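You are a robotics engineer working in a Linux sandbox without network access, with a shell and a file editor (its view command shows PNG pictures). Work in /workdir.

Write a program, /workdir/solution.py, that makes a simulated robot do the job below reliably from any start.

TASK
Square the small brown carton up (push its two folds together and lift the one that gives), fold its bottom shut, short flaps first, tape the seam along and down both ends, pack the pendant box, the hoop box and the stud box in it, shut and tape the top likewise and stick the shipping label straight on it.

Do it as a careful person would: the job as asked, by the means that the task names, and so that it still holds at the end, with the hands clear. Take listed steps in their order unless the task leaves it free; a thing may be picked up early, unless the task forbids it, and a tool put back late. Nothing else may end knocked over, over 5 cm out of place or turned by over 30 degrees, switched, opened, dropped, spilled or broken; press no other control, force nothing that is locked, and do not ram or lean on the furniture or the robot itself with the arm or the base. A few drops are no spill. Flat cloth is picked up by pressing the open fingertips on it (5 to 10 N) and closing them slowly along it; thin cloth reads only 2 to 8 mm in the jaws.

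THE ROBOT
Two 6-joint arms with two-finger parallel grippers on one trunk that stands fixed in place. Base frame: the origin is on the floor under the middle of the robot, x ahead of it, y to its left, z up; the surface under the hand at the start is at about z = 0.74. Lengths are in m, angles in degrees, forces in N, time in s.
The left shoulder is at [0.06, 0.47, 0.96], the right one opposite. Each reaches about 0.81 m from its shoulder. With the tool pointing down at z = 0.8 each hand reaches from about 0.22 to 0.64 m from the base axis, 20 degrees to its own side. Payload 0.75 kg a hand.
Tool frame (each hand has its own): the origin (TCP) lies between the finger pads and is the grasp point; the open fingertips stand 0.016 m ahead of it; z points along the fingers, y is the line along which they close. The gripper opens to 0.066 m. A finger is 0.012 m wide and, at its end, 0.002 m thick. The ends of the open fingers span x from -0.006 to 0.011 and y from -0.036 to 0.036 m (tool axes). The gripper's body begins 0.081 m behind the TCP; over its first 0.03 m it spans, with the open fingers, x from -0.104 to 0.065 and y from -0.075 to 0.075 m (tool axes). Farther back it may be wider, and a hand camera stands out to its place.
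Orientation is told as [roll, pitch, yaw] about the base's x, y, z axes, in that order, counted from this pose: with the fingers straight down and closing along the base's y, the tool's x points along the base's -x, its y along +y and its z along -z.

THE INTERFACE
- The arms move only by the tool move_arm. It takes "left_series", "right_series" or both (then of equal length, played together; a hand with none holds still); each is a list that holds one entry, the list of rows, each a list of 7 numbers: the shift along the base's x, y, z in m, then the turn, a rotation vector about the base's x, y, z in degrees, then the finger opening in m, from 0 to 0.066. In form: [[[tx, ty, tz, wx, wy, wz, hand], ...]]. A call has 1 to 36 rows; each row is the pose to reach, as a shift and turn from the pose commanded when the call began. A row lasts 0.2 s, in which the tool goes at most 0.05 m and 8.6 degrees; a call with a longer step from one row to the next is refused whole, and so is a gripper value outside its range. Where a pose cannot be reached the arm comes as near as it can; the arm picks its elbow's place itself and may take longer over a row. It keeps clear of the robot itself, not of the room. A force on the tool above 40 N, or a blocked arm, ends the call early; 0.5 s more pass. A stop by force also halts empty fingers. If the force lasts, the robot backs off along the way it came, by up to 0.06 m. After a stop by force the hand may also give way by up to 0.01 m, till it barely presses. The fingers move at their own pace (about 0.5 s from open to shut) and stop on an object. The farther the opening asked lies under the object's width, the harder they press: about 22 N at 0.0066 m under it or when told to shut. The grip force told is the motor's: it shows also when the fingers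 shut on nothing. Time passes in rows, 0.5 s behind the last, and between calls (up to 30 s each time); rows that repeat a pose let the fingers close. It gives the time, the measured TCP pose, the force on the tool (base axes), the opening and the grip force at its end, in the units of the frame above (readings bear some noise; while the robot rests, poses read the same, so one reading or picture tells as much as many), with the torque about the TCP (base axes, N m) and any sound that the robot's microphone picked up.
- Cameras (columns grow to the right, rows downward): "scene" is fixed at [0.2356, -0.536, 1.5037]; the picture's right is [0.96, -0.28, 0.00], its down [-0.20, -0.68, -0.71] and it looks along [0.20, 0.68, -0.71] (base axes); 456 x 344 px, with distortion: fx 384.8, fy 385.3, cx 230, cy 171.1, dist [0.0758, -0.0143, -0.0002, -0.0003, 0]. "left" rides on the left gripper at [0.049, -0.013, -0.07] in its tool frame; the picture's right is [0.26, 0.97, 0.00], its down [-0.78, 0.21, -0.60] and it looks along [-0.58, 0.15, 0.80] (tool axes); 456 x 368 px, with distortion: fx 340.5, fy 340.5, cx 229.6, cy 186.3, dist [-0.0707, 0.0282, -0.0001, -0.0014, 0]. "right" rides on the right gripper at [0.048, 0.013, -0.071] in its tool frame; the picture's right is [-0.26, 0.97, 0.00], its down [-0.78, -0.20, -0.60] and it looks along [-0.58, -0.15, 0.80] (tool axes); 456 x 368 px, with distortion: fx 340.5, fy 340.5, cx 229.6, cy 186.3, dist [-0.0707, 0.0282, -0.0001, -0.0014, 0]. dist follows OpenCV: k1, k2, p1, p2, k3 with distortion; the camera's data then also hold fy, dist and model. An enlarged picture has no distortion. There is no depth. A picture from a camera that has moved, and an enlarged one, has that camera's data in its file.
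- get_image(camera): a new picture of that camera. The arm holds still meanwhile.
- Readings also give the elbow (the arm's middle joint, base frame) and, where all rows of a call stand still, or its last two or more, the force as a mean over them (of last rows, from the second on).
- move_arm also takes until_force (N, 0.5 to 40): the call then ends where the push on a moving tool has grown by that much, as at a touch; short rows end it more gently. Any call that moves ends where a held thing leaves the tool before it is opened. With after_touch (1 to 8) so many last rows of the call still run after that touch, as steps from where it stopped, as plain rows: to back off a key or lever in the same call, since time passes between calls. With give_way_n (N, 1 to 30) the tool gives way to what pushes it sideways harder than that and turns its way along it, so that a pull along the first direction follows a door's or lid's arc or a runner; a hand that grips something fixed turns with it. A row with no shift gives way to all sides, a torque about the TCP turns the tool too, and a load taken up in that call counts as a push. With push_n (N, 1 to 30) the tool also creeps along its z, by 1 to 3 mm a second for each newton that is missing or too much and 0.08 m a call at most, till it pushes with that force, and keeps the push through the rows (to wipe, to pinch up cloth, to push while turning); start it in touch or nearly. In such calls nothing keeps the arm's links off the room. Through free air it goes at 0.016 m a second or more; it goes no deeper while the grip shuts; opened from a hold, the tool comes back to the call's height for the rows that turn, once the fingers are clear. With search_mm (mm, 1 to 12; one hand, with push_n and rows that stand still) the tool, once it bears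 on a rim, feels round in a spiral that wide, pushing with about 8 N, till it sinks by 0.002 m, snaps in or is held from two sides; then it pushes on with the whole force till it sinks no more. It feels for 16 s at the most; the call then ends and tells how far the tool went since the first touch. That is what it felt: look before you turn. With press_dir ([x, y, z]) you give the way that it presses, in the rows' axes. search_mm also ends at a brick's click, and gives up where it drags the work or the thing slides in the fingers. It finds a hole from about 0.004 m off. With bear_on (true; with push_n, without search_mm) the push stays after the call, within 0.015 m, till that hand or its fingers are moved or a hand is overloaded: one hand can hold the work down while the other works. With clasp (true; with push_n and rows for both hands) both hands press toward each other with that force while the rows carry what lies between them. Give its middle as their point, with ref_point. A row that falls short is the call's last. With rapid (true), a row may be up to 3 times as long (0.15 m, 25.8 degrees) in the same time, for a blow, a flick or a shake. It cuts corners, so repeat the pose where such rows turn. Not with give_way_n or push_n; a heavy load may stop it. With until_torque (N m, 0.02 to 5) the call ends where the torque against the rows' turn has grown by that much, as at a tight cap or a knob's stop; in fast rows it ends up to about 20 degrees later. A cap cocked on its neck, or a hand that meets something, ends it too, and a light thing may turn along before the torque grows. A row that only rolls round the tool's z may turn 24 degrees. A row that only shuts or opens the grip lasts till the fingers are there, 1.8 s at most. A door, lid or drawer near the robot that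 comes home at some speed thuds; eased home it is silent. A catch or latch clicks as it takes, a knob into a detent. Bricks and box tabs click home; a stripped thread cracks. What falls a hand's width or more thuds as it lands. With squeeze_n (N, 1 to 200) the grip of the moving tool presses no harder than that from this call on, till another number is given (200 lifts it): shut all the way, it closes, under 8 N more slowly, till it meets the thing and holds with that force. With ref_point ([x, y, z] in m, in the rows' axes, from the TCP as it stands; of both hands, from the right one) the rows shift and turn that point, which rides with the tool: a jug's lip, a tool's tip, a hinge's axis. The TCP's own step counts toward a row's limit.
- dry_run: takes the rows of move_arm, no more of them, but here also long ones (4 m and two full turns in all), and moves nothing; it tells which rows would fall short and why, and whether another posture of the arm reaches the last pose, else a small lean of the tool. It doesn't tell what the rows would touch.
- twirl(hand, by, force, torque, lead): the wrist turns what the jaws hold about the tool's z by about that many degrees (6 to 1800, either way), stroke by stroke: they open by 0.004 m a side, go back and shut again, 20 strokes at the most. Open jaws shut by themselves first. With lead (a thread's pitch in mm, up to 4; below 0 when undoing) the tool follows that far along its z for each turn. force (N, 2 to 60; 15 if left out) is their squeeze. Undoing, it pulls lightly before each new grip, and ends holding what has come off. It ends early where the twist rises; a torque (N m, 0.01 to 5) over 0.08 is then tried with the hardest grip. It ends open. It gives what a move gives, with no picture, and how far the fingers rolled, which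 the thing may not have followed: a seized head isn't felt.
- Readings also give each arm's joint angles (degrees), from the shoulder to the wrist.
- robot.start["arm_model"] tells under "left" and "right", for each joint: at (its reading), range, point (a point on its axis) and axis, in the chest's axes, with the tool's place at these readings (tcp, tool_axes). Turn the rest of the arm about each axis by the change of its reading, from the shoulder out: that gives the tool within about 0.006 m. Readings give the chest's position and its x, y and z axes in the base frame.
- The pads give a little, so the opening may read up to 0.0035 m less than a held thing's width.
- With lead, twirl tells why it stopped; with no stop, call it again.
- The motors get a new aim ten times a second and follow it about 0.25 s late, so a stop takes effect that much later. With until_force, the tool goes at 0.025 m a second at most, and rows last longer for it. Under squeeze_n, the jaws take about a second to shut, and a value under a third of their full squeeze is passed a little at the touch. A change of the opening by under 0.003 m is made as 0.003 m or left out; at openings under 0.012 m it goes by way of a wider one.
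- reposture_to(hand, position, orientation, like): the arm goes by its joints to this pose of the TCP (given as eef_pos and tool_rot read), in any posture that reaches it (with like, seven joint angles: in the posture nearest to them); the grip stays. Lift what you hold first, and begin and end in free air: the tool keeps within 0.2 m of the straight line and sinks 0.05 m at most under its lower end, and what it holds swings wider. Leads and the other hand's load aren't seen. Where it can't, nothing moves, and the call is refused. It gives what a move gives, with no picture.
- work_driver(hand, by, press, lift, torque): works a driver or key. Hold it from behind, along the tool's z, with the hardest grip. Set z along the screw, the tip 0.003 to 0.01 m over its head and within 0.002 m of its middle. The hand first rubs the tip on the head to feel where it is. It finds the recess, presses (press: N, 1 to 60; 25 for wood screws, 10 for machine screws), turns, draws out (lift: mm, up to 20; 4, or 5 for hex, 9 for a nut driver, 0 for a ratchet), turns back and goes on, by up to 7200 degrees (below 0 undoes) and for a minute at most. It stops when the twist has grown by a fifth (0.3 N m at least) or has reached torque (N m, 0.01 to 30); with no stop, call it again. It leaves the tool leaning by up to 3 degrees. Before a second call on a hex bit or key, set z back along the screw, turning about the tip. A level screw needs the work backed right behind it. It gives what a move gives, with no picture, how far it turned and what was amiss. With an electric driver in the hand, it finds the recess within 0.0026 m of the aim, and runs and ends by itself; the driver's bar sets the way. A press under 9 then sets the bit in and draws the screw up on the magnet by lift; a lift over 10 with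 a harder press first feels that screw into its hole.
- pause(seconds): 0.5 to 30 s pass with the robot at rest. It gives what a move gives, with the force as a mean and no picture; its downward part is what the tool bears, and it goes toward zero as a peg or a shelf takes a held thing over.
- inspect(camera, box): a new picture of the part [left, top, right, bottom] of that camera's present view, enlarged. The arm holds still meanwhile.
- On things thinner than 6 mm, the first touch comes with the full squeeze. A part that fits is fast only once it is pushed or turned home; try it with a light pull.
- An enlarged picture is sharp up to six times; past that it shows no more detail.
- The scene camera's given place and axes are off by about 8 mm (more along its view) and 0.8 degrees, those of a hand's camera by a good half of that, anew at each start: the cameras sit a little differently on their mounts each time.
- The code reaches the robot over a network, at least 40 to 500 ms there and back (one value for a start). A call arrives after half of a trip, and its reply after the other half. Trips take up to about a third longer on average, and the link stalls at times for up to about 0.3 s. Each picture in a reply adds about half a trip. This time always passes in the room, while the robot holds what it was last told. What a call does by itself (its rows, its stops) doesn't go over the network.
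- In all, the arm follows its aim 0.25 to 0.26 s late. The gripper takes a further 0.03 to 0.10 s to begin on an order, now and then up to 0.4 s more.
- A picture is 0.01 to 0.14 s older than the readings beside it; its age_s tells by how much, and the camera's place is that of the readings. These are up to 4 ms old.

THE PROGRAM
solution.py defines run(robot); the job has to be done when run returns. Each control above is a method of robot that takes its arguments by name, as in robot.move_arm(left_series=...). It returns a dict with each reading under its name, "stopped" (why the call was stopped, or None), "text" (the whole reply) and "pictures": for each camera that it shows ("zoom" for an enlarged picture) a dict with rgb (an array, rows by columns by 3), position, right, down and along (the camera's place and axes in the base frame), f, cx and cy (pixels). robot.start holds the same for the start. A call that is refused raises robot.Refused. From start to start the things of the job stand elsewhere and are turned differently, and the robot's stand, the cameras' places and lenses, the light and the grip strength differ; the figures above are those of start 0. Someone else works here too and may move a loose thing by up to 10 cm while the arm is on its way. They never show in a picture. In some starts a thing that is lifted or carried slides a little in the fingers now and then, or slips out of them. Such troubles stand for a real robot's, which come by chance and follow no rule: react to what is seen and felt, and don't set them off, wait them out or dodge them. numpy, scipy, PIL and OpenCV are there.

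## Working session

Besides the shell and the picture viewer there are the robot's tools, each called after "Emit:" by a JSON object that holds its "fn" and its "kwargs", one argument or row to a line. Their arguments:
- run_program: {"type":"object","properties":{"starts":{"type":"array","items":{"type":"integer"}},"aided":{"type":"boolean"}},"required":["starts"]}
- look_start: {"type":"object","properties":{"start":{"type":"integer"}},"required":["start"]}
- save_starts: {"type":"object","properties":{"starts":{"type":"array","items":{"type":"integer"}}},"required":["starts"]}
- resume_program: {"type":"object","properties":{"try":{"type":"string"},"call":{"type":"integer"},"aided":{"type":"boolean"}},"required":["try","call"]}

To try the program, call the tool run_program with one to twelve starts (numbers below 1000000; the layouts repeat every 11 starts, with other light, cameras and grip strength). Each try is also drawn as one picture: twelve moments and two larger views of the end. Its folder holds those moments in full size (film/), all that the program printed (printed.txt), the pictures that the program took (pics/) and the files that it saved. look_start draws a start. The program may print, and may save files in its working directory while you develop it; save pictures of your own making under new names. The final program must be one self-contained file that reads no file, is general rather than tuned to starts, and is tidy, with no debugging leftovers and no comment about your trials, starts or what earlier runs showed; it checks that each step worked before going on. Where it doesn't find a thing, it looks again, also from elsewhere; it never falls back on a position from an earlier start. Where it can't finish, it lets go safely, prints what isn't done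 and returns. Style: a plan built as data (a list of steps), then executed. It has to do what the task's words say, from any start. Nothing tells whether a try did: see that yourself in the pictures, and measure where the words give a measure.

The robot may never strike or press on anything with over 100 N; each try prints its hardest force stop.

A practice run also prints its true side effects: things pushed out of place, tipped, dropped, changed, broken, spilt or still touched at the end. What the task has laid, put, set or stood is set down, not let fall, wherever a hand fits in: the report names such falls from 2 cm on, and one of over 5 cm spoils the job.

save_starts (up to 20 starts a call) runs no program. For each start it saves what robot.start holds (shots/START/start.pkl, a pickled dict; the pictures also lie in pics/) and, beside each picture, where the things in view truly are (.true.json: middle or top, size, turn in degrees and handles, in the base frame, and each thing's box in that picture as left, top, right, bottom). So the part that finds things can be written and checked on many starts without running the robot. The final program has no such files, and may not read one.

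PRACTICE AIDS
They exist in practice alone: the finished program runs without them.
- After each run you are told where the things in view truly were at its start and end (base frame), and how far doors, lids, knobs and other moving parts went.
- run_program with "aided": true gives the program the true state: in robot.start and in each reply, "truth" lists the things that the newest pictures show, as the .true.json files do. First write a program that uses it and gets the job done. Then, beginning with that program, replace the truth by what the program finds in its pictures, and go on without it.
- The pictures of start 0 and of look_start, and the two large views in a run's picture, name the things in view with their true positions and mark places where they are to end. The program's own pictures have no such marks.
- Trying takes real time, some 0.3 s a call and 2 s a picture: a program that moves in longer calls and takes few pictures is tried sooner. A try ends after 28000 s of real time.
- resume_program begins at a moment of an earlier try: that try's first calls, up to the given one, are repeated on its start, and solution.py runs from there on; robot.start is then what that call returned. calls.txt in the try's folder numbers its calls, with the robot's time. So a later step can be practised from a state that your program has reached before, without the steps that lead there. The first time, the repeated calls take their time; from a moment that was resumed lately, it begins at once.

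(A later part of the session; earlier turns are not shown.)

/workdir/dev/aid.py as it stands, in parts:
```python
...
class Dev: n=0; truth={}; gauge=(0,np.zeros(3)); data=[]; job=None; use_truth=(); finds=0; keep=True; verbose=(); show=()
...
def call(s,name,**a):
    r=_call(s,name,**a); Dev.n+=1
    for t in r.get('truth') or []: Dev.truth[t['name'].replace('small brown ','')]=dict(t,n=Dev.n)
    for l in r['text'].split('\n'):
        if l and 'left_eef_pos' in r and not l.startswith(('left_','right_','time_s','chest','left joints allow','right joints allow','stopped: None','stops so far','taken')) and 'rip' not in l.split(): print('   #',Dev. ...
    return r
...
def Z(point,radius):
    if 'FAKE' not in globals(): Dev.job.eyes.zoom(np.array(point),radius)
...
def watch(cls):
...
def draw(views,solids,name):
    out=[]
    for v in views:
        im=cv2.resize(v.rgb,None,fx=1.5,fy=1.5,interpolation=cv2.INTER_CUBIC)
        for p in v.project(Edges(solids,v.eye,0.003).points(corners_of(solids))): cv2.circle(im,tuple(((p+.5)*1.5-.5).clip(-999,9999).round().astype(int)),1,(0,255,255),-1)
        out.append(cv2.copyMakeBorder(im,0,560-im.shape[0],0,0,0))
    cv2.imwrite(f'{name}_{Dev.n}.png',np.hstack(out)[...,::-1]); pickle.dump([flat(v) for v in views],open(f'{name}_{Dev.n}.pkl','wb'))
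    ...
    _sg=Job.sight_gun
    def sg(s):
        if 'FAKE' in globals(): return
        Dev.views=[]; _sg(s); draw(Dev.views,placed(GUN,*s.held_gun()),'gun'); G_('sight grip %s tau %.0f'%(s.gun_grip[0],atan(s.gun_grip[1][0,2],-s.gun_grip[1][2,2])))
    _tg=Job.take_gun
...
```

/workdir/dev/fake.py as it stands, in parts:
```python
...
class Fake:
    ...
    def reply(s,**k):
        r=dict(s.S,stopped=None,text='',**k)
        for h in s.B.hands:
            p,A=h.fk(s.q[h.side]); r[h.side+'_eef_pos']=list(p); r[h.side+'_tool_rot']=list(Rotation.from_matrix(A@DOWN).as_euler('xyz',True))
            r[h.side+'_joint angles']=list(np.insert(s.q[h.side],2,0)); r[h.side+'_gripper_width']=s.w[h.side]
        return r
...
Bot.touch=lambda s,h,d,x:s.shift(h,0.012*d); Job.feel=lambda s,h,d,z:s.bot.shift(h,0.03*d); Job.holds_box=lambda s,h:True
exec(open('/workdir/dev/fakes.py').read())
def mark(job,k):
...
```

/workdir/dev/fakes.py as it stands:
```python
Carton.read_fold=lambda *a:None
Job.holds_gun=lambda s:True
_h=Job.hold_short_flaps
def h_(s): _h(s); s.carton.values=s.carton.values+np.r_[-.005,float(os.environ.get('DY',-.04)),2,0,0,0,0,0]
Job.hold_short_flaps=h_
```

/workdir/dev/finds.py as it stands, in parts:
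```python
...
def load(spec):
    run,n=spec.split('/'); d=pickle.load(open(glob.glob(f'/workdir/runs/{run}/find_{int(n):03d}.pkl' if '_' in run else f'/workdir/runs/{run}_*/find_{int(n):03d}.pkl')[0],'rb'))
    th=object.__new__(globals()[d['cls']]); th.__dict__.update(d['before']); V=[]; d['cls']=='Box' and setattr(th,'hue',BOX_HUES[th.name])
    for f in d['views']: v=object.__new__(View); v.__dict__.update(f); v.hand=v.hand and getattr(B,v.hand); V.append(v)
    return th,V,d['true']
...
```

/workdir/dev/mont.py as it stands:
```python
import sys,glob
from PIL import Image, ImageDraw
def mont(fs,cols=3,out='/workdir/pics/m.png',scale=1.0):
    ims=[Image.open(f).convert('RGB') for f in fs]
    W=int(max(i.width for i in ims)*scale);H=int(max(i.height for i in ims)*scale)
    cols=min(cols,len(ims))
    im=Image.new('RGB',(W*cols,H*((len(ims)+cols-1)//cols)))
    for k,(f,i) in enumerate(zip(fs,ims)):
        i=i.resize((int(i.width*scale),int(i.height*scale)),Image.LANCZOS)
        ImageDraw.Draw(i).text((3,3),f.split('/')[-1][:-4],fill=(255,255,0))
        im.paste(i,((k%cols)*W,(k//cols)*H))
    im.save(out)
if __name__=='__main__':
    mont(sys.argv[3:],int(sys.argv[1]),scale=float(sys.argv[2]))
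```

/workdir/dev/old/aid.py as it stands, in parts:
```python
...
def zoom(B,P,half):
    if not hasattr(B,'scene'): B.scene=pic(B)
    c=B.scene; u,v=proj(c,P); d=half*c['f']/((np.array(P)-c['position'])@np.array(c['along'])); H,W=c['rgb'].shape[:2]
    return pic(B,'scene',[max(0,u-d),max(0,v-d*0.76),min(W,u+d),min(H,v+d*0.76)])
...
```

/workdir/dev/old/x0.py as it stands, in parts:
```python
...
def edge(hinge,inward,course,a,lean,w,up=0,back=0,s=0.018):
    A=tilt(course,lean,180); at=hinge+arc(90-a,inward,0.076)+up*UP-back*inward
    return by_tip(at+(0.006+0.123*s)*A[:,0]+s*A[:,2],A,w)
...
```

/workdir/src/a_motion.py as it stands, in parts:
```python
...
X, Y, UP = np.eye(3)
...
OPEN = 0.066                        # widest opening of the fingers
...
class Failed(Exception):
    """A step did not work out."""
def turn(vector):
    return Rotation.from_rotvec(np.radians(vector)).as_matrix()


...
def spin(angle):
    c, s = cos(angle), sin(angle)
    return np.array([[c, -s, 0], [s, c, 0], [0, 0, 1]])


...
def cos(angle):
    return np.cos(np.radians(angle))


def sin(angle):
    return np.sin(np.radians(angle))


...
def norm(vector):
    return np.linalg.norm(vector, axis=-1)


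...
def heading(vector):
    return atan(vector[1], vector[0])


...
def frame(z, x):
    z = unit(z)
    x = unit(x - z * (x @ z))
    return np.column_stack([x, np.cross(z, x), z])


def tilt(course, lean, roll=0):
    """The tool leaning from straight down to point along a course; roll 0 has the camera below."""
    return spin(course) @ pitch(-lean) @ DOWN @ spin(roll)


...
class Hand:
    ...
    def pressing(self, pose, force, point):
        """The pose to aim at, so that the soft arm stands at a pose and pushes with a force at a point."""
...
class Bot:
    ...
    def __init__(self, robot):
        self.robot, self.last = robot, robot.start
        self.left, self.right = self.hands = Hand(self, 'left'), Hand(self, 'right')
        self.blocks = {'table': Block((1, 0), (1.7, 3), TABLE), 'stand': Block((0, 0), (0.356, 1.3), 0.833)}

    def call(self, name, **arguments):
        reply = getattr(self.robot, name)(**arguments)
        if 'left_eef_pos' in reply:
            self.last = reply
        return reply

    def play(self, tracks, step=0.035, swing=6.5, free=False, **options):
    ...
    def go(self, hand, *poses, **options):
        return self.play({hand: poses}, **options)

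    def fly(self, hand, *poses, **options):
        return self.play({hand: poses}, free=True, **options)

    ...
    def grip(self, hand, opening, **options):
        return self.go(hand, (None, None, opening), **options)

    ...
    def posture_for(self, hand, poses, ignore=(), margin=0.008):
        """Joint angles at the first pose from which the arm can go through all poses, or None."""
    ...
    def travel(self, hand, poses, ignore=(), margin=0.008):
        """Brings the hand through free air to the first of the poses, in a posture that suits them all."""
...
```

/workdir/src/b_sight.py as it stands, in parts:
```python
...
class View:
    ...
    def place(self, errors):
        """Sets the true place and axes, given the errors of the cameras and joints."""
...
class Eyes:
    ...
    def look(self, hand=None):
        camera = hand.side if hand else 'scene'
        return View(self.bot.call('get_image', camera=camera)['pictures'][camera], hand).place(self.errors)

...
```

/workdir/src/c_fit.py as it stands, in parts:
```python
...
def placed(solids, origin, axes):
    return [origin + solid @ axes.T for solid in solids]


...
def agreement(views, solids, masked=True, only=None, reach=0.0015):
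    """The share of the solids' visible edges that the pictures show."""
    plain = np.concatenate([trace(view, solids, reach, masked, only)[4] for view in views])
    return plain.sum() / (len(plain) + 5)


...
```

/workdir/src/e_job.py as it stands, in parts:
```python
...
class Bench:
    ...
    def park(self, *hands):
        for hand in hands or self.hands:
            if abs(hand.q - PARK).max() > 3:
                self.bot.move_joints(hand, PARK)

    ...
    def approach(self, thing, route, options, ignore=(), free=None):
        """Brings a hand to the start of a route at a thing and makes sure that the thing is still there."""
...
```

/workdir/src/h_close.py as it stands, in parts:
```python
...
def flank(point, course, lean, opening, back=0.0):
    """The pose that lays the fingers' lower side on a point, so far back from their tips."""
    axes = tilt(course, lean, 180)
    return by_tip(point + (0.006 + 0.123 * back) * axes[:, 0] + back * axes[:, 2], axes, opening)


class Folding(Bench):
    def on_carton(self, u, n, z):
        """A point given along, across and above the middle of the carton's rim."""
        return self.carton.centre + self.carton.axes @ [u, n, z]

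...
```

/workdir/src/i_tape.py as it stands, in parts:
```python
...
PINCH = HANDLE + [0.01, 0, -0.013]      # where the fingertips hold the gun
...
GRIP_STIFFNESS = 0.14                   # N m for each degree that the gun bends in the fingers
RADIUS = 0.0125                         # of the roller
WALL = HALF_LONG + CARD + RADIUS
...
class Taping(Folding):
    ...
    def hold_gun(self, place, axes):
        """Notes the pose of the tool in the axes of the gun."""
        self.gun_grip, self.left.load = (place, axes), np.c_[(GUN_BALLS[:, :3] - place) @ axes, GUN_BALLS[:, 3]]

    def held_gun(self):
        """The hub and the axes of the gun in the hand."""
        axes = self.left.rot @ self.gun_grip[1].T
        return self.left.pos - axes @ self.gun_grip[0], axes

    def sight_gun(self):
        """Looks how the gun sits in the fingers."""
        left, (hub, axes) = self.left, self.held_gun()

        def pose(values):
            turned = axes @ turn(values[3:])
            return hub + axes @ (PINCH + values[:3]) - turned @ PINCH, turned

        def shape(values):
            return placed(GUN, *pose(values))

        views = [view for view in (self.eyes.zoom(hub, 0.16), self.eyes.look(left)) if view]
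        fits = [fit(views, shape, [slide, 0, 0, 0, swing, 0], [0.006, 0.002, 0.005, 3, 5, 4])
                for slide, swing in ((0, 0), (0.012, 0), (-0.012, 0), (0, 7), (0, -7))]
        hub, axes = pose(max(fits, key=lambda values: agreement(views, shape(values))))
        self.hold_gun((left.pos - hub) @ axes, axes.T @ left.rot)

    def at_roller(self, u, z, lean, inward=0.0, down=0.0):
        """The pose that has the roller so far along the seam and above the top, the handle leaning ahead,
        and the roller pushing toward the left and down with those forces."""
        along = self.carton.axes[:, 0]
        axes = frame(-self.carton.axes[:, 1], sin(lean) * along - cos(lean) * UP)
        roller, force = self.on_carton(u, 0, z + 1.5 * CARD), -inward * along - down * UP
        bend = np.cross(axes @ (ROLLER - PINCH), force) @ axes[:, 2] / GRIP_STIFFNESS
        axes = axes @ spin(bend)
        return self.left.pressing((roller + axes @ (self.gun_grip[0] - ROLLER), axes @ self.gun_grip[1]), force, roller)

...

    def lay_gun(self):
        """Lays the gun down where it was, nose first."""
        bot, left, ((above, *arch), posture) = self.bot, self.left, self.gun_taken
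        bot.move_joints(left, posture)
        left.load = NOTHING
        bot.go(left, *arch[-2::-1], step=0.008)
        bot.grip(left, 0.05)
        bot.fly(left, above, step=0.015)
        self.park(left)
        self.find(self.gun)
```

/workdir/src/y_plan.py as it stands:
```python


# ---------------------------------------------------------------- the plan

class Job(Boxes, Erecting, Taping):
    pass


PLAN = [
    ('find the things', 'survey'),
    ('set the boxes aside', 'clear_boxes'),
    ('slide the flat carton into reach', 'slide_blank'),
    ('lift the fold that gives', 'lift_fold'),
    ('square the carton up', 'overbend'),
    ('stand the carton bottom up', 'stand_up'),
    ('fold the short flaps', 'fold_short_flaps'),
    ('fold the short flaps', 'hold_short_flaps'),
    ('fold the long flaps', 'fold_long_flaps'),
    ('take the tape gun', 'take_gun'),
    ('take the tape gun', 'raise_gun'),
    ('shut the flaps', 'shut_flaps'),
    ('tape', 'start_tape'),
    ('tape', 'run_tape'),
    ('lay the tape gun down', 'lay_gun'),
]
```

```bash
cd /workdir && cat runs/081_start16/printed.txt | cut -c1-200; ls runs/081_start16 runs/081_start16/pics | head -80; cat dev/x055.py dev/x057.py
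```

```text
resumed 080_start16/mark_09_48 0.03
   sight grip [-0.076 -0.026 -0.   ] tau 52 roller [131  11  -1] err [-1 -6 -3] [-2  0 -2] th 8 age 0
== 10 ('raise_gun',) done: call 357 t 494
  f28 carton sr q0.65 [0.393 0.101] [-102, 90, 91, 89, 53, 34] err [3, 2, -1, 1, 3, 2, 1, 1] 1s
 365 approa:128 r [0.398 0.097 1.021] lag [ 1 -1 -1] F [-1 -5  0] w 0.0000 | c [0.39  0.1   0.861] yaw -101 phi 88 bB:34 fB:52 lB:88 rB:88
 367 shut_f:93 r [0.391 0.102 0.917] lag [-1  7 30] F [-1 -7 14] w 0.0000 | c [0.394 0.097 0.861] yaw -101 phi 90 bB:90 bt:3 fB:90 lB:90 rB:90
  f29 carton s q0.59 [0.395 0.101] [-100, 91, 90, 90, 91, 90] err [1, 4, 1, 2, 0, 0, 2, 0] 0s
  fold 2: 90 true 90
  fold 3: 88 true 90
== 11 ('shut_flaps',) done: call 370 t 514
   375 [ 0.116 -0.04   8.     4.   ] F [-8. 12. -9.] roller [120  13 -34] err [-16  -9   0] [-3  5  0] th 7 age 0
  c [0.394 0.097 0.861] yaw -101 phi 90 bB:90 bt:3 fB:90 lB:90 rB:90
   379 [ 0.116 -0.004  8.     4.   ] F [ -8.  15. -10.] roller [117  13   2] err [-17  -9   1] [-3  5  0] th 7 age 0
  c [0.394 0.097 0.861] yaw -101 phi 90 bB:90 bt:3 fB:90 lB:90 rB:90
   383 [ 0.1    0.018 10.   ] F [  6. -16.   3.] roller [103   8  20] err [-3 -9  0] [-3  1 -1] th 11 age 0
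  c [0.394 0.097 0.861] yaw -101 phi 90 bB:90 bt:3 fB:90 lB:90 rB:90
   387 [ 0.096  0.012 12.     0.    10.   ] F [  6. -11.   5.] roller [98  2 11] err [-4 -9  0] [-3  1 -1] th 12 age 0
  c [0.394 0.097 0.861] yaw -101 phi 90 bB:90 bt:3 fB:90 lB:90 rB:90
   391 [ 0.085  0.012 14.     0.    10.   ] F [  5. -12.   6.] roller [88  1 12] err [-4 -9 -1] [-3  1 -1] th 14 age 0
  c [0.394 0.097 0.861] yaw -101 phi 90 bB:90 bt:3 fB:90 lB:90 rB:90
== 12 ('start_tape',) done: call 393 t 530
   397 [-0.06   0.012 24.     0.    10.   ] F [ 6. -6.  5.] roller [-64   0  12] err [-4 -9 -1] [-2  1 -2] th 21 age 0
  c [0.394 0.097 0.861] yaw -101 phi 90 bB:90 fB:90 ft:4 rB:90
   408 [-0.1    0.012 58.     0.     4.   ] F [ 0. -1.  4.] roller [-105    5   12] err [-4 -5 -4] [ 0  1 -1] th 53 age 0
  c [0.398 0.106 0.867] yaw -100 tip 3 phi 90 bB:90 fB:90 ft:3 rB:90
   412 [-0.116 -0.004 63.    -3.   ] F [2. 3. 5.] roller [-114    2    6] err [-2 -4 -3] [ 1  1 -2] th 66 age 0
  c [0.398 0.105 0.862] yaw -100 phi 90 bB:90 fB:90 rB:90
   416 [-0.116 -0.045 63.    -4.   ] F [ 4. 10. 13.] roller [-112    5    6] err [-11  11 -24] [4 8 2] th 77 age 0
  c [0.399 0.105 0.861] yaw -100 phi 90 bB:90 fB:90 rB:90
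   420 [-0.116 -0.045 52.    -4.   ] F [ 1. 12.  3.] roller [-112    6    6] err [-15  12 -20] [5 8 1] th 65 age 0
  c [0.399 0.105 0.861] yaw -100 phi 90 bB:90 fB:90 rB:90
   424 [-0.116 -0.045 38.    -4.   ] F [-0. 12.  9.] roller [-112    5    6] err [-6 18 -8] [6 3 3] th 48 age 0
  c [0.398 0.105 0.861] yaw -100 phi 90 bB:90 fB:90 rB:90
   # 428 heard: snap
== 13 ('run_tape',) done: call 431 t 581
  f30 tape g sl q0.77 [0.388 0.518] [16] err [2, 0, 1] 1s
== 14 ('lay_gun',) done: call 443 t 601
runs/081_start16:
calls.txt
data.pkl
film
film.png
find_028.pkl
find_029.pkl
find_030.pkl
gun_356.pkl
gun_356.png
mark_10_494.00_0.3718_-0.4691.pkl
mark_11_513.50_0.3716_0.1060.pkl
mark_12_530.20_0.3809_0.1061.pkl
mark_13_581.20_0.4421_-0.4637.pkl
mark_14_600.60_0.2451_-0.4640.pkl
pics
printed.txt
solution.py

runs/081_start16/pics:
398_scene.json
398_scene.png
404_zoom.json
404_zoom.png
405_left.json
405_left.png
412_zoom.json
412_zoom.png
413_right.json
413_right.png
415_scene.json
415_scene.png
417_scene.json
417_scene.png
418_zoom.json
418_zoom.png
423_zoom.json
423_zoom.png
424_left.json
424_left.png
425_scene.json
425_scene.png
427_zoom.json
427_zoom.png
428_left.json
428_left.png
429_scene.json
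429_scene.png
431_zoom.json
431_zoom.png
432_left.json
432_left.png
433_scene.json
433_scene.png
435_zoom.json
435_zoom.png
436_left.json
436_left.png
437_scene.json
437_scene.png
439_zoom.json
439_zoom.png
440_left.json
440_left.png
441_scene.json
441_scene.png
445_zoom.json
445_zoom.png
446_left.json
446_left.png
447_scene.json
447_scene.png
456_zoom.json
456_zoom.png
457_left.json
457_left.png
458_scene.json
458_scene.png
460_zoom.json
460_zoom.png
exec(open('/workdir/dev/x0.py').read())
def run(robot):
    B=Bot(robot); L,R=B.hands; m=restore(B,'052_start7','ready'); t,Gt=m['t'],m['Gt']
    K=Rim(B,0.9035)
    def at(u,z,th,n=0): G=gun_axes(-K.u,th); return K.c+u*K.u+n*K.n+(0.006+z)*UP+G@(t-ROLLER),G@Gt
    B.hop(L,[q for q in L.postures(*at(0.145,0,8)) if q[4]>0][0]); B.fly(L,at(0.135,-0.018,8)); B.fly(L,at(0.128,-0.018,8)); print(L)
    def step(*a,look=0):
        B.go(L,*[at(*k) for k in a],step=0.005,swing=2); pic(B); c,G=true_gun(B,L.rot@Gt.T); r=c+G@ROLLER-K.c
        print(a[-1],'roller u %.4f n %.4f z %.4f'%(r@K.u,r@K.n,r[2]-0.006),'G',turn_of(G@gun_axes(-K.u,a[-1][2]).T).round(),L); true_carton(B,look=False)
        if look: zoom(B,K.c+a[-1][0]*0.8*K.u,0.09)
    B.go(R,(R.p-0.012*UP,),step=0.004); print(R)
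    step((0.10,-0.018,8,0.012),(0.085,-0.018,8,0.022)); step((0.085,-0.004,9,0.022)); step((0.092,0.008,10,0.018)); step((0.094,0.014,12,0.01),look=1); step((0.09,0.005,13,0.008),(0.088,-0.012,14,0.005)); step((0.05,-0.014,22,0.005),look=1)
    mark(B,'ontop',t=t,Gt=Gt)
    B.go(R,(R.p+0.032*UP,),(R.p-0.1*K.n+0.032*UP+0.02*K.u,),step=0.012); B.go(R,(R.p+[0,-0.2,0],))
    step((0.0,-0.014,22),look=1); step((-0.07,-0.014,22),look=1)
    mark(B,'mid',t=t,Gt=Gt)
exec(open('/workdir/dev/x0.py').read())
def run(robot):
    B=Bot(robot); L,R=B.hands; m=restore(B,'055_start7','mid'); t,Gt=m['t'],m['Gt']
    K=Rim(B,0.9035)
    def at(u,z,th,n=0): G=gun_axes(-K.u,th); return K.c+u*K.u+n*K.n+(0.006+z)*UP+G@(t-ROLLER),G@Gt
    A=tilt(heading(-K.u),80,180); T=[by_tip(K.c+0.16*K.u-0.045*UP,A,OPEN),by_tip(K.c+0.107*K.u-0.045*UP,A,OPEN)]
    B.travel(R,T,ignore=['carton']); B.fly(R,(R.p,)); B.fly(R,T[1],step=0.01); print(R)
    B.fly(L,at(-0.055,0.04,22),step=0.01)
    goal=[q for q in L.postures(*at(-0.065,0.04,50)) if q[4]<0][0]; q0=L.q; rl=Gt.T@(ROLLER-t); P=K.c-0.06*K.u+0.046*UP
    for f in np.linspace(0,1,6)[1:]:
        q=q0+(goal-q0)*f
        def res(x): p,A=L.fk(np.r_[x,q[3:]]); return p+A@rl-P
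        B.hop(L,np.r_[least_squares(res,q[:3]).x,q[3:]])
    def step(*a,look=0):
        B.go(L,*[at(*k) for k in a],step=0.005,swing=2); pic(B); c,G=true_gun(B,L.rot@Gt.T); r=c+G@ROLLER-K.c
        print(a[-1],'roller u %.4f n %.4f z %.4f'%(r@K.u,r@K.n,r[2]-0.006),'G',turn_of(G@gun_axes(-K.u,a[-1][2]).T).round(),L); true_carton(B,look=False)
        if look: zoom(B,K.c-0.09*K.u,0.09)
    B.fly(L,at(-0.065,0.03,55)); zoom(B,K.c-0.09*K.u,0.09)
    step((-0.065,-0.014,55)); step((-0.1,-0.014,60),look=1); mark(B,'edge',t=t,Gt=Gt)
    step((-0.122,-0.008,63)); step((-0.122,-0.014,65)); step((-0.105,-0.03,65),look=1);  step((-0.095,-0.055,65),look=1); mark(B,'wall',t=t,Gt=Gt)
    step((-0.095,-0.055,55)); step((-0.095,-0.055,48)); step((-0.1,-0.055,42),look=1)
    step((-0.14,-0.055,45)); step((-0.18,-0.0,45),look=1)
```

View /workdir/runs/081_start16/gun_356.png

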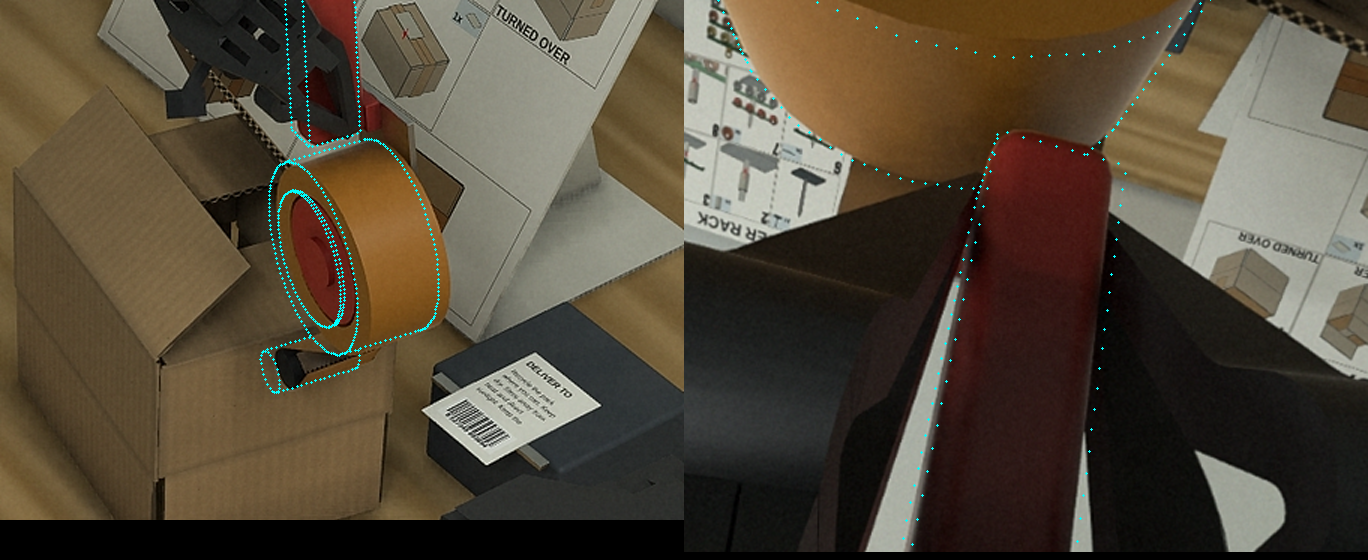

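View /workdir/runs/081_start16/film.png

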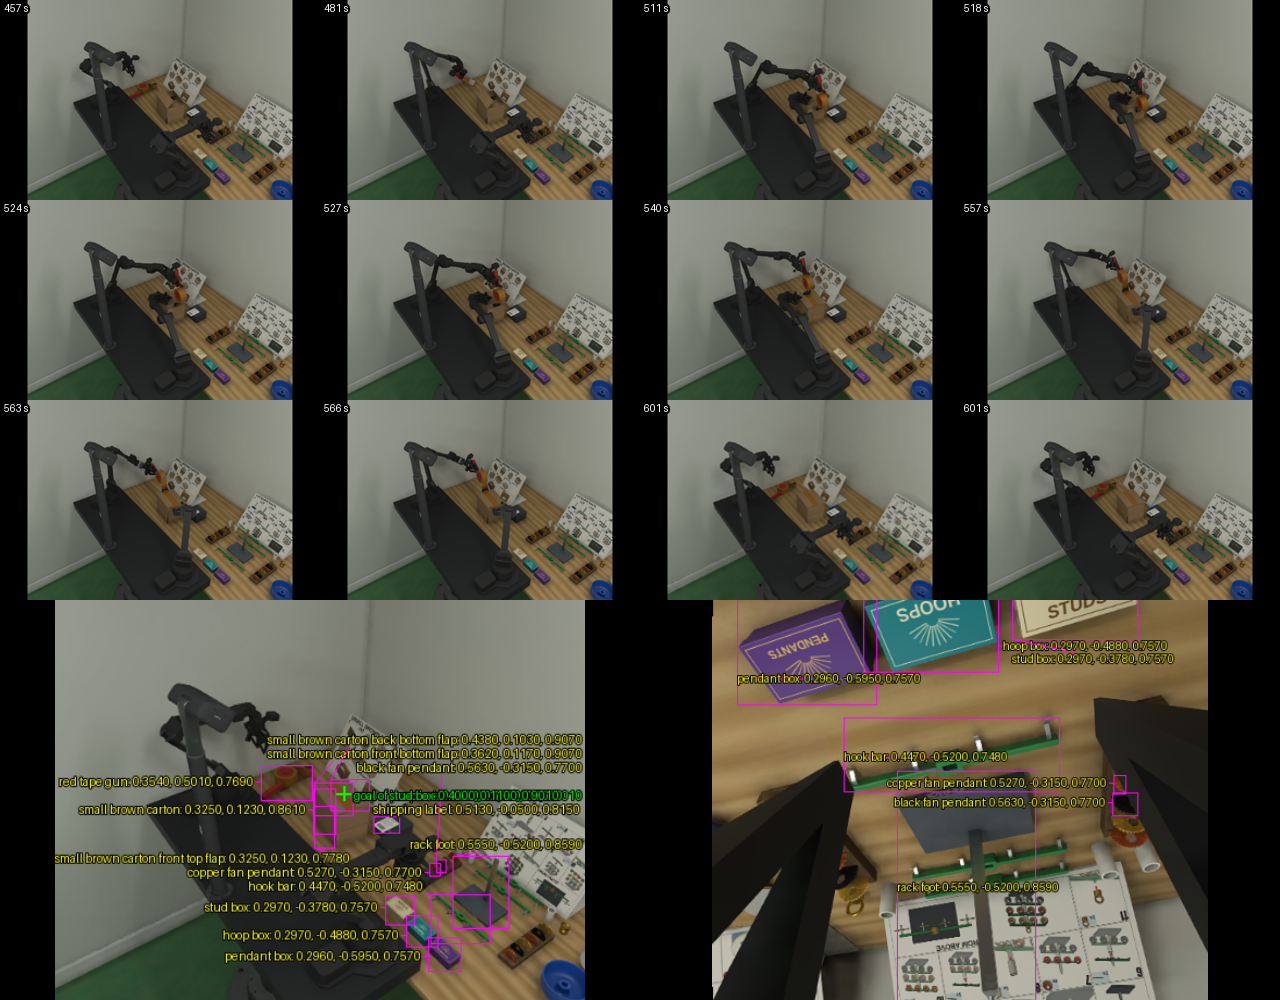

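```bash
cd /workdir && cat dev/k1.py dev/finds.py; grep -h "heard" runs/05[3-7]*/printed.txt | sort | uniq -c | sort -rn | head; python3 - <<'E'
import pickle,glob
d=pickle.load(open(glob.glob('/workdir/runs/080_start16/mark_09*')[0],'rb'))
print(d['job'].keys(), d['job']['gun_grip'])
E
```

```text
import sys,pickle,glob
FAKE=True
exec(open('/workdir/dev/aid.py').read())
class R_: start=pickle.load(open('/workdir/shots/5/start.pkl','rb'))
B=Bot(R_); L,R=B.hands
def graspG(tau): z=np.array([sin(tau),0,-cos(tau)]); return frame(z,np.cross(Y,z))
def gun_axes(s,th):
    x=-UP*cos(th)-s*sin(th); y=-s*cos(th)+UP*sin(th); return np.column_stack([x,y,np.cross(x,y)])
"""finds.py run/number ... : redoes a find and draws it"""
FAKE=True
exec(open('/workdir/dev/aid.py').read())
class R_: pass
r=R_(); r.start=pickle.load(open('/workdir/shots/7/start.pkl','rb')); B=Bot(r)
def load(spec):
    run,n=spec.split('/'); d=pickle.load(open(glob.glob(f'/workdir/runs/{run}/find_{int(n):03d}.pkl' if '_' in run else f'/workdir/runs/{run}_*/find_{int(n):03d}.pkl')[0],'rb'))
    th=object.__new__(globals()[d['cls']]); th.__dict__.update(d['before']); V=[]; d['cls']=='Box' and setattr(th,'hue',BOX_HUES[th.name])
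    for f in d['views']: v=object.__new__(View); v.__dict__.update(f); v.hand=v.hand and getattr(B,v.hand); V.append(v)
    return th,V,d['true']
def draw(v,solids,masked=True,scale=1.0):
    im=cv2.resize(v.rgb,None,fx=scale,fy=scale,interpolation=cv2.INTER_CUBIC)
    if masked: im[cv2.resize(v.arms.astype(np.uint8),None,fx=scale,fy=scale)>0,2]=130
    e,px,ac,off,pl=trace(v,solids,0.0015,masked)
    for p,s in zip(px,pl): cv2.circle(im,tuple(int(round(16*k)) for k in (p+.5)*scale-.5),20,(0,255,0) if s>.5 else (255,0,255),-1,cv2.LINE_AA,4)
    return im
def sheet(ims,cols):
    H=max(i.shape[0] for i in ims); W=max(i.shape[1] for i in ims); cols=min(cols,len(ims)); out=np.zeros((H*-(-len(ims)//cols),W*cols,3),np.uint8)
    for k,i in enumerate(ims): out[k//cols*H:k//cols*H+i.shape[0],k%cols*W:k%cols*W+i.shape[1]]=i
    cv2.imwrite('/workdir/pics/m.png',out[...,::-1])
if __name__=='__main__':
    ims=[]
    for spec in sys.argv[1:]:
        th,V,tv=load(spec); t=time.time(); ok=th.update(V); tv=None if tv is None else np.where(np.isnan(tv),th.values,tv)
        print(spec,th.name,ok,'q%.2f'%th.quality,th.values,*(() if tv is None else ('err',np.round(np.r_[(th.values-tv)[:2]*1000,wrap((th.values-tv)[2:])]),'true scores',[round(float(th.score([v],tv)),2) for v in V])),'%.1fs'%(time.time()-t))
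        ims+=[draw(v,th.shape(th.values),True) for v in V]
    sheet(ims[:12],4)
     12    # heard: rip
      1    # heard: snap
      1    # heard: rip, rip, rip
      1    # heard: rip, rip
dict_keys(['boxes', 'label', 'gun', 'blank', 'carton', 'gun_home', 'edge', 'gun_taken', 'gun_grip']) (array([-0.08575671, -0.027     , -0.0027154 ]), array([[ 6.42787610e-01,  7.87187789e-17,  7.66044443e-01],
       [ 1.22464680e-16, -1.00000000e+00,  0.00000000e+00],
       [ 7.66044443e-01,  9.38133875e-17, -6.42787610e-01]]))
```

```bash
cd /workdir && python3 - <<'E'
import re
s=open('src/i_tape.py').read()
a=s.index('    def sight_gun(self):'); b=s.index('    def at_roller(')
s=s[:a]+'''    def sight_gun(self, view, spread):
        """Sees how the gun sits in the fingers. The spread is that of its shift and turn about the grip."""
        left, (hub, axes) = self.left, self.held_gun()

        def pose(values):
            turned = axes @ turn(values[3:])
            return hub + axes @ (PINCH + values[:3]) - turned @ PINCH, turned

        def shape(values):
            return placed(GUN, *pose(values))

        guesses = np.vstack([np.zeros(6), *[1.4 * sense * np.diag(spread)[[0, 2, 4]] for sense in (1, -1)]])
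        fits = [fit([view], shape, fit([view], shape, guess, spread), spread) for guess in guesses]
        hub, axes = pose(max(fits, key=lambda values: agreement([view], shape(values)) - norm(values / spread) / 100))
        self.hold_gun((left.pos - hub) @ axes, axes.T @ left.rot)

'''+s[b:]
a=s.index('    def at_roller('); b=s.index('    def lay_gun(')
s=s[:a]+'''    def roller(self):
        """Where the roller is: along the seam, across it and above the top."""
        hub, axes = self.held_gun()
        return (hub + axes @ ROLLER - self.on_carton(0, 0, 1.5 * CARD)) @ self.carton.axes

    def at_roller(self, u, z, lean, inward=0.0, down=0.0):
        """The pose that has the roller so far along the seam and above the top, the handle leaning ahead,
        and the roller pushing toward the left and down with those forces."""
        along = self.carton.axes[:, 0]
        axes = frame(-self.carton.axes[:, 1], sin(lean) * along - cos(lean) * UP)
        roller, force = self.on_carton(u, self.aside, z + 1.5 * CARD), -inward * along - down * UP
        bend = np.cross(axes @ (ROLLER - PINCH), force) @ axes[:, 2] / GRIP_STIFFNESS
        axes = axes @ spin(bend)
        return self.left.pressing((roller + axes @ (self.gun_grip[0] - ROLLER), axes @ self.gun_grip[1]), force, roller)

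    def raise_gun(self):
        """Brings the gun upright to the carton's right end."""
        self.aside = 0
        self.bot.travel(self.left, [self.at_roller(0.14, 0, 10), self.at_roller(0.135, -0.04, 8)], ['carton'])
        self.sight_gun(self.eyes.look(self.left), [0.008, 0.002, 0.002, 3, 5, 4])
        self.sight_gun(self.eyes.zoom(self.held_gun()[0], 0.16), [0.003, 0.002, 0.005, 2, 2, 1])

    def hold_top(self, u):
        """A finger lies across both long flaps and holds them shut and the carton in its place."""
        bot, right = self.bot, self.right

        def route(hand, swing):
            return [flank(self.on_carton(u, n, z), self.carton.values[2] + 90 + swing, lean, 0) for n, z, lean in
                    ((0.02, 0.11, 80), (0.045, 0.065, 80), (0.035, 0.035, 75), (0.022, 0.012, 68), (0.018, 0.006, 66))]

        _, poses = self.approach(self.carton, route, [(right, swing) for swing in range(0, 41, 5)], free=())
        bot.go(right, *poses[1:-1], right.pressing(poses[-1], -15 * UP, self.on_carton(u, 0.018, 0.006)), step=0.008, swing=3)
        self.watch(90, 90, (90, 60, 90), (90, 60, 90))

    def let_top_go(self):
        right = self.right
        self.bot.go(right, (right.pos + 0.012 * UP, right.rot), (right.pos + 0.03 * UP - 0.08 * self.carton.axes[:, 1],), step=0.012)

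    def roll(self, *stops):
        """Rolls through stops, and steers the next ones back to the seam."""
        self.bot.go(self.left, *[self.at_roller(*stop) for stop in stops], step=0.007, swing=2.5)
        self.aside = np.clip(self.aside - 0.7 * self.roller()[1], -0.012, 0.012)

    def start_tape(self):
        """Sticks the tape's end on the right wall and rolls up over the edge."""
        for force in (5.5, 7, 8.5):
            self.bot.fly(self.left, self.at_roller(0.135, -0.042, 8), step=0.01)
            self.bot.fly(self.left, self.at_roller(0.128, -0.042, 8))
            self.roll((WALL, -0.042, 8, force))
            self.bot.heard = ''
            self.roll((WALL, -0.004, 8, force))
            if 'rip' in self.bot.heard:
                break
            self.roll((0.135, -0.004, 8))
        else:
            raise Failed('the tape does not stick')
        self.roll((0.112, 0.012, 9, 2), (0.1, 0.018, 10))
        self.roll((0.096, RADIUS, 12, 0, 10))
        self.roll((0.085, RADIUS, 14, 0, 10))

    def run_tape(self):
        """Rolls along the seam, and the right hand takes hold again behind the gun."""
        self.let_top_go()
        for u, lean in ((0.04, 18), (-0.01, 24), (-0.07, 38)):
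            self.roll((u, RADIUS, lean, 0, 10))
        self.hold_top(0.025)

    def end_tape(self):
        """Rolls over the left edge and down the wall, and tilts the blade into the tape."""
        self.roll((-0.085, RADIUS, 48, 0, 8), (-0.1, RADIUS, 58, 0, 6))
        self.roll((-0.114, 0.007, 61, 2, 4), (-0.12, -0.003, 63, 2, 3))
        self.roll((-WALL, -0.012, 63, -2, 2))
        self.roll((-WALL, -0.045, 63, -5, 2))
        self.roll((-WALL, -0.045, 52, -5))
        self.roll((-WALL, -0.045, 38, -5))
        self.bot.fly(self.left, self.at_roller(-0.15, -0.04, 42), self.at_roller(-0.19, 0.03, 42), step=0.012)
        self.let_top_go()
        self.park(self.right)

'''+s[b:]
open('src/i_tape.py','w').write(s)
s=open('src/a_motion.py').read()
s=s.replace("self.robot, self.last = robot, robot.start\n","self.robot, self.last, self.heard = robot, robot.start, ''\n")
s=s.replace("""            self.last = reply
""","""            self.last = reply
        self.heard += ' '.join(re.findall(r'heard: (.*)', reply['text']))
""")
open('src/a_motion.py','w').write(s)
s=open('src/y_plan.py').read()
s=s.replace("('shut the flaps', 'shut_flaps')","('shut the flaps', 'hold_top', 0)").replace("    ('tape', 'run_tape'),\n","    ('tape', 'run_tape'),\n    ('tape', 'end_tape'),\n")
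open('src/y_plan.py','w').write(s)
s=open('dev/aid.py').read()
s=s.replace(""" and 'rip' not in l.split(): print""",""": print""")
s=s.replace("""    def sg(s):
        if 'FAKE' in globals(): return
        Dev.views=[]; _sg(s); draw(Dev.views,placed""","""    def sg(s,v,sp):
        if 'FAKE' in globals(): return
        _sg(s,v,sp); draw([v],placed""")
open('dev/aid.py','w').write(s)
s=open('dev/fakes.py').read()
s+='''
_r=Job.roll
def r_(s,*a): _r(s,*a); s.bot.heard+='rip snap'; s.aside=0
Job.roll=r_
'''
open('dev/fakes.py','w').write(s)
E
cat > dev/x.py <<'E'
Dev.verbose=('hold_top',); Dev.show=('roll',)
_lg=Job.lay_gun
def lg(s):
    _lg(s)
    if 'FAKE' in globals(): return
    Z(s.carton.centre,.15)
    K=s.carton; A=tilt(heading(K.axes[:,0]),20); p=s.on_carton(-.104,0,-.02)-A@(0.2*SIGHT+LENS)
    for lean in (70,60,50):
        A=tilt(heading(K.axes[:,0]),lean,180); p=s.on_carton(-.104,0,-.02)-A@(0.2*SIGHT+LENS)
        if s.bot.posture_for(s.left,[(p,A)]) is not None: s.bot.travel(s.left,[(p,A,OPEN)]); s.eyes.look(s.left); s.park(); break
Job.lay_gun=lg
E
python3 dev/fake.py 5 0 2 9
```

```text
-- 5 edge 0.180 tip [ 0.468 -0.05 ] leaflet 0.62 display 0.44
   calls 254 rows 783 pics 70 11s
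-- 0 edge 0.245 tip [ 0.491 -0.066] leaflet 0.62 display 0.49
   lay_gun {'lay_gun:150 l leaflet': 0}
   calls 253 rows 772 pics 68 10s
-- 2 edge 0.290 tip [ 0.574 -0.08 ] leaflet 0.62 display 0.53
   stand_up {'both:97 l tape gun': 1, 'clasp:119 l tape gun': -4}
   calls 267 rows 795 pics 70 11s
-- 9 edge 0.225 tip [0.613 0.084] leaflet 0.62 display 0.47
   calls 255 rows 760 pics 64 11s
```

Emit:
{"fn": "resume_program", "kwargs": {
  "try": "080_start16",
  "call": 348,
  "aided": true
}}

```text
start 16: the program ran to its end; ended at 614 s after 115 calls; force stops 0; side effects: none; picture: runs/082_start16/film.png
truly, at the start (base frame, m): pendant box middle [0.284, -0.09, 0.757], turned -120.0 degrees; small brown carton inside top [0.28, 0.275, 0.818], turned -90.0 degrees; hoop box middle [0.411, -0.108, 0.757], turned -144.0 degrees; stud box middle [0.503, 0.13, 0.757], turned 129.0 degrees; shipping label middle [0.513, -0.05, 0.815], turned -90.0 degrees; small brown carton left top flap middle [0.4, 0.3, 0.748], turned to 0.0 degrees (shut 90.0, open 0.0); small brown carton front top flap middle [0.404, 0.275, 0.742], turned to 0.0 degrees (shut 90.0, open 0.0); small brown carton left wall middle [0.32, 0.3, 0.748], turned to 2.0 degrees (shut 90.0, open 0.0); small brown carton left bottom flap middle [0.24, 0.3, 0.748], turned to 0.0 degrees (shut 90.0, open 0.0); small brown carton back top flap middle [0.404, 0.125, 0.751], turned to 0.0 degrees (shut 90.0, open 0.0); red tape gun middle [0.354, 0.504, 0.769], turned 10.0 degrees; small brown carton back wall middle [0.32, 0.125, 0.751], turned to 178.0 degrees (shut 90.0, open 0.0); small brown carton right top flap middle [0.4, 0.1, 0.744], turned to -0.0 degrees (shut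 90.0, open 0.0); small brown carton right wall middle [0.32, 0.1, 0.744], turned to 2.0 degrees (shut 90.0, open 0.0); small brown carton back bottom flap middle [0.236, 0.125, 0.751], turned to 0.0 degrees (shut 90.0, open 0.0); leaflet middle [0.689, 0.28, 0.873], turned -90.0 degrees
truly, at the end (base frame, m): small brown carton middle [0.321, 0.115, 0.861], turned -101.0 degrees; pendant box middle [0.296, -0.595, 0.757], turned -89.0 degrees; small brown carton inside top [0.397, 0.101, 0.901], turned -101.0 degrees; hoop box middle [0.297, -0.488, 0.757], turned -89.0 degrees; stud box middle [0.297, -0.378, 0.757], turned 92.0 degrees; shipping label middle [0.513, -0.05, 0.815], turned -90.0 degrees; red tape gun middle [0.356, 0.504, 0.769], turned 17.0 degrees; hook bar middle [0.447, -0.52, 0.748], turned -90.0 degrees; small brown carton left wall middle [0.415, 0.201, 0.861], turned to 89.8 degrees (shut 90.0, open 0.0); black fan pendant middle [0.455, -0.315, 0.77], turned -90.0 degrees; small brown carton left bottom flap middle [0.408, 0.163, 0.903], turned to 90.0 degrees (shut 90.0, open 0.0); gold fan pendant middle [0.491, -0.315, 0.77], turned -90.0 degrees; small brown carton left top flap middle [0.415, 0.201, 0.782], turned to 0.0 degrees (shut 90.0, open 0.0); small brown carton front bottom flap middle [0.359, 0.108, 0.907], turned to 90.1 degrees (shut 90.0, open 0.0); copper fan pendant middle [0.527, -0.315, 0.77], turned -90.0 degrees; rack foot middle [0.555, -0.52, 0.859], turned -90.0 degrees
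truly, parts that move: small brown carton left top flap turns from 90 (shut) to 0 (open) degrees: 0 at the start, 0 to 0 on the way, 0 at the end; small brown carton front top flap turns from 90 (shut) to 0 (open) degrees: 0 at the start, 0 to 3.2 on the way, 2 at the end; small brown carton left wall turns from 90 (shut) to 0 (open) degrees: 2 at the start, 2 to 89.8 on the way, 89.8 at the end; small brown carton left bottom flap turns from 90 (shut) to 0 (open) degrees: 0 at the start, 0 to 90 on the way, 90 at the end; small brown carton back top flap turns from 90 (shut) to 0 (open) degrees: 0 at the start, 0 to 3.3 on the way, 2 at the end; small brown carton back wall turns from 90 (shut) to 0 (open) degrees: 178 at the start, 90.2 to 178 on the way, 90.2 at the end; small brown carton right top flap turns from 90 (shut) to 0 (open) degrees: -0 at the start, -0 to -0 on the way, -0 at the end; small brown carton right wall turns from 90 (shut) to 0 (open) degrees: 2 at the start, 2 to 89.8 on the way, 89.8 at the end
101 phi 90 bB:90 bt:3 fB:90 lB:90 rB:90
== 12 ('start_tape',) done: call 393 t 531
   # 395 heard: rip
   397 [ 0.04   0.012 18.     0.    10.   ] F [ 5. -9.  5.] roller [40 -4 12] err [-6  4 -3] [0 2 1] th 17 age 0
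  c [0.396 0.098 0.861] yaw -101 phi 90 bB:90 bt:3 fB:90 ft:3 lB:90 rB:90
   # 399 heard: rip, rip
   401 [-0.01   0.012 24.     0.    10.   ] F [ 5. -8.  5.] roller [-16  -5  12] err [-5  4 -3] [1 1 1] th 20 age 0
  c [0.395 0.098 0.861] yaw -101 phi 90 bB:90 fB:90 ft:3 lB:90 rB:90
   # 403 heard: rip, rip
   405 [-0.07   0.012 38.     0.    10.   ] F [ 5. -5.  4.] roller [-76  -4  12] err [-5  3 -3] [0 2 2] th 31 age 0
  c [0.395 0.098 0.861] yaw -101 phi 90 bB:90 fB:90 ft:3 lB:90 rB:90
  f30 carton sr q0.53 [0.396 0.1  ] [-101, 90, 90, 90, 92, 90] err [0, 2, 0, 0, 0, 1, 2, 0] 0s
 410 approa:128 r [0.393 0.076 1.022] lag [-3  3  0] F [ 6 20  0] w 0.0000 | c [0.395 0.098 0.861] yaw -101 phi 90 bB:90 bt:3 fB:90 ft:3 rB:90
 412 hold_t:99 r [0.393 0.073 0.917] lag [ 3  4 31] F [-1 -5 15] w 0.0000 | c [0.395 0.098 0.861] yaw -101 phi 90 bB:90 bt:3 fB:90 rB:90
  f31 carton sr q0.63 [0.395 0.1  ] [-101, 89, 90, 90, 93, 93] err [0, 2, 0, 0, 0, 0, 3, 3] 1s
  fold 2: 90 true 90
  fold 3: 68 true 90
== 13 ('run_tape',) done: call 416 t 556
   # 417 heard: rip
   419 [-0.1    0.012 58.     0.     6.   ] F [ 0. -1. -1.] roller [-116   -3   -5] err [-1  7 -3] [1 1 2] th 47 age 0
  c [0.395 0.098 0.861] yaw -101 phi 90 bB:90 fB:90 rB:90
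   423 [-0.12  -0.003 63.     2.     3.   ] F [ 0. -0. -0.] roller [-139    0  -17] err [-1  6 -4] [1 1 2] th 54 age 0
  c [0.395 0.098 0.861] yaw -101 phi 90 bB:90 fB:90 rB:90
   427 [-0.116 -0.012 63.    -2.     2.   ] F [ 1. -1.  0.] roller [-113  -15  -17] err [-2  7 -4] [0 1 2] th 61 age 0
  c [0.395 0.098 0.861] yaw -101 phi 90 bB:90 fB:90 rB:90
   431 [-0.116 -0.045 63.    -5.     2.   ] F [ 0.  2. -1.] roller [-114  -11  -59] err [7 3 7] [ 0 -3  0] th 59 age 0
  c [0.395 0.098 0.861] yaw -101 phi 90 bB:90 fB:90 rB:90
   435 [-0.116 -0.045 52.    -5.   ] F [  0.   4. -10.] roller [-112   -2  -48] err [8 1 6] [ 0 -4  0] th 53 age 0
  c [0.395 0.098 0.861] yaw -101 phi 90 bB:90 fB:90 rB:90
   # 437 heard: snap
   439 [-0.116 -0.045 38.    -5.   ] F [  2.   4. -10.] roller [-114   -2  -45] err [11  2  6] [ 1 -5 -1] th 40 age 0
  c [0.395 0.098 0.861] yaw -101 phi 90 bB:90 fB:90 rB:90
== 14 ('end_tape',) done: call 446 t 588
  f32 tape g sl q0.78 [0.39  0.521] [17] err [2, 0, 0] 1s
== 15 ('lay_gun',) done: call 463 t 614
```

```bash
cd /workdir && head -32 runs/082_start16/printed.txt | cut -c1-170; ls runs/082_start16/pics/*.png | tail -32 | xargs -n1 basename | tr '\n' ' '; python3 dev/mont.py 3 1 $(ls runs/082_start16/pics/*zoom.png | tail -9 | head -6) $(ls runs/082_start16/pics/*zoom.png | tail -1) $(ls runs/082_start16/pics/*left.png | tail -1) $(ls runs/082_start16/gun_*.png | tail -1)
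```

```text
resumed 080_start16/mark_09_48 0.03
   sight grip [-0.076 -0.026 -0.005] tau 50 roller [132  11  -1] err [  0 -18  -2] [-4  0  0] th 8 age 0
   sight grip [-0.078 -0.026  0.001] tau 55 roller [132  11  -1] err [-4  3 -4] [0 1 1] th 8 age 0
== 10 ('raise_gun',) done: call 357 t 494
  f28 carton sr q0.66 [0.392 0.101] [-101, 90, 91, 89, 53, 34] err [2, 1, -1, 1, 3, 1, 1, 1] 1s
 365 approa:128 r [0.398 0.097 1.02 ] lag [ 1 -1 -2] F [ -4 -17   0] w 0.0000 | c [0.39  0.1   0.861] yaw -101 phi 88 bB:34 fB:52 lB:88 rB:88
 367 hold_t:99 r [0.392 0.102 0.917] lag [ 0  8 33] F [-1 -4 15] w 0.0000 | c [0.395 0.098 0.861] yaw -101 phi 90 bB:90 bt:3 fB:90 lB:90 rB:90
  f29 carton s q0.66 [0.397 0.102] [-101, 92, 90, 90, 91, 90] err [1, 4, 1, 2, 0, 0, 1, -1] 0s
  fold 2: 90 true 90
  fold 3: 88 true 90
== 11 ('hold_top', 0) done: call 370 t 514
   # 373 heard: rip
   375 [ 0.116 -0.042  8.     5.5  ] F [ -8.  12. -10.] roller [120   5 -36] err [-24   4   1] [ 0  8 -1] th 6 age 0
  c [0.395 0.098 0.861] yaw -101 phi 90 bB:90 bt:3 fB:90 rB:90
   # 377 heard: rip
   379 [ 0.116 -0.004  8.     5.5  ] F [-7. 15. -9.] roller [113  -4   5] err [-21   4   1] [ 0  7 -1] th 4 age 0
  c [0.395 0.098 0.861] yaw -101 phi 90 bB:90 bt:3 fB:90 lB:90 rB:90
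   # 381 heard: rip
   383 [ 0.1    0.018 10.   ] F [  8. -15.   2.] roller [105 -13  22] err [-6  4 -1] [0 2 1] th 12 age 0
  c [0.395 0.098 0.861] yaw -101 phi 90 bB:90 bt:3 fB:90 lB:90 rB:90
   387 [ 0.096  0.012 12.     0.    10.   ] F [  6. -11.   5.] roller [ 98 -12  12] err [-6  3 -2] [0 2 1] th 13 age 0
  c [0.395 0.098 0.861] yaw -101 phi 90 bB:90 bt:3 fB:90 lB:90 rB:90
   # 389 heard: rip
   391 [ 0.085  0.012 14.     0.    10.   ] F [  5. -10.   6.] roller [86 -6 12] err [-5  3 -2] [0 1 1] th 13 age 0
  c [0.395 0.098 0.861] yaw -101 phi 90 bB:90 bt:3 fB:90 lB:90 rB:90
== 12 ('start_tape',) done: call 393 t 531
   # 395 heard: rip
   397 [ 0.04   0.012 18.     0.    10.   ] F [ 5. -9.  5.] roller [40 -4 12] err [-6  4 -3] [0 2 1] th 17 age 0
  c [0.396 0.098 0.861] yaw -101 phi 90 bB:90 bt:3 fB:90 ft:3 lB:90 rB:90
   # 399 heard: rip, rip
   401 [-0.01   0.012 24.     0.    10.   ] F [ 5. -8.  5.] roller [-16  -5  12] err [-5  4 -3] [1 1 1] th 20 age 0
  c [0.395 0.098 0.861] yaw -101 phi 90 bB:90 fB:90 ft:3 lB:90 rB:90
453_scene.png 455_zoom.png 456_left.png 457_scene.png 459_zoom.png 460_right.png 462_scene.png 464_scene.png 465_zoom.png 466_right.png 469_zoom.png 470_left.png 471_scene.png 473_zoom.png 474_left.png 475_scene.png 477_zoom.png 478_left.png 479_scene.png 481_zoom.png 482_left.png 483_scene.png 485_zoom.png 486_left.png 487_scene.png 489_zoom.png 490_left.png 491_scene.png 507_zoom.png 509_left.png 510_zoom.png 513_left.png 
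```

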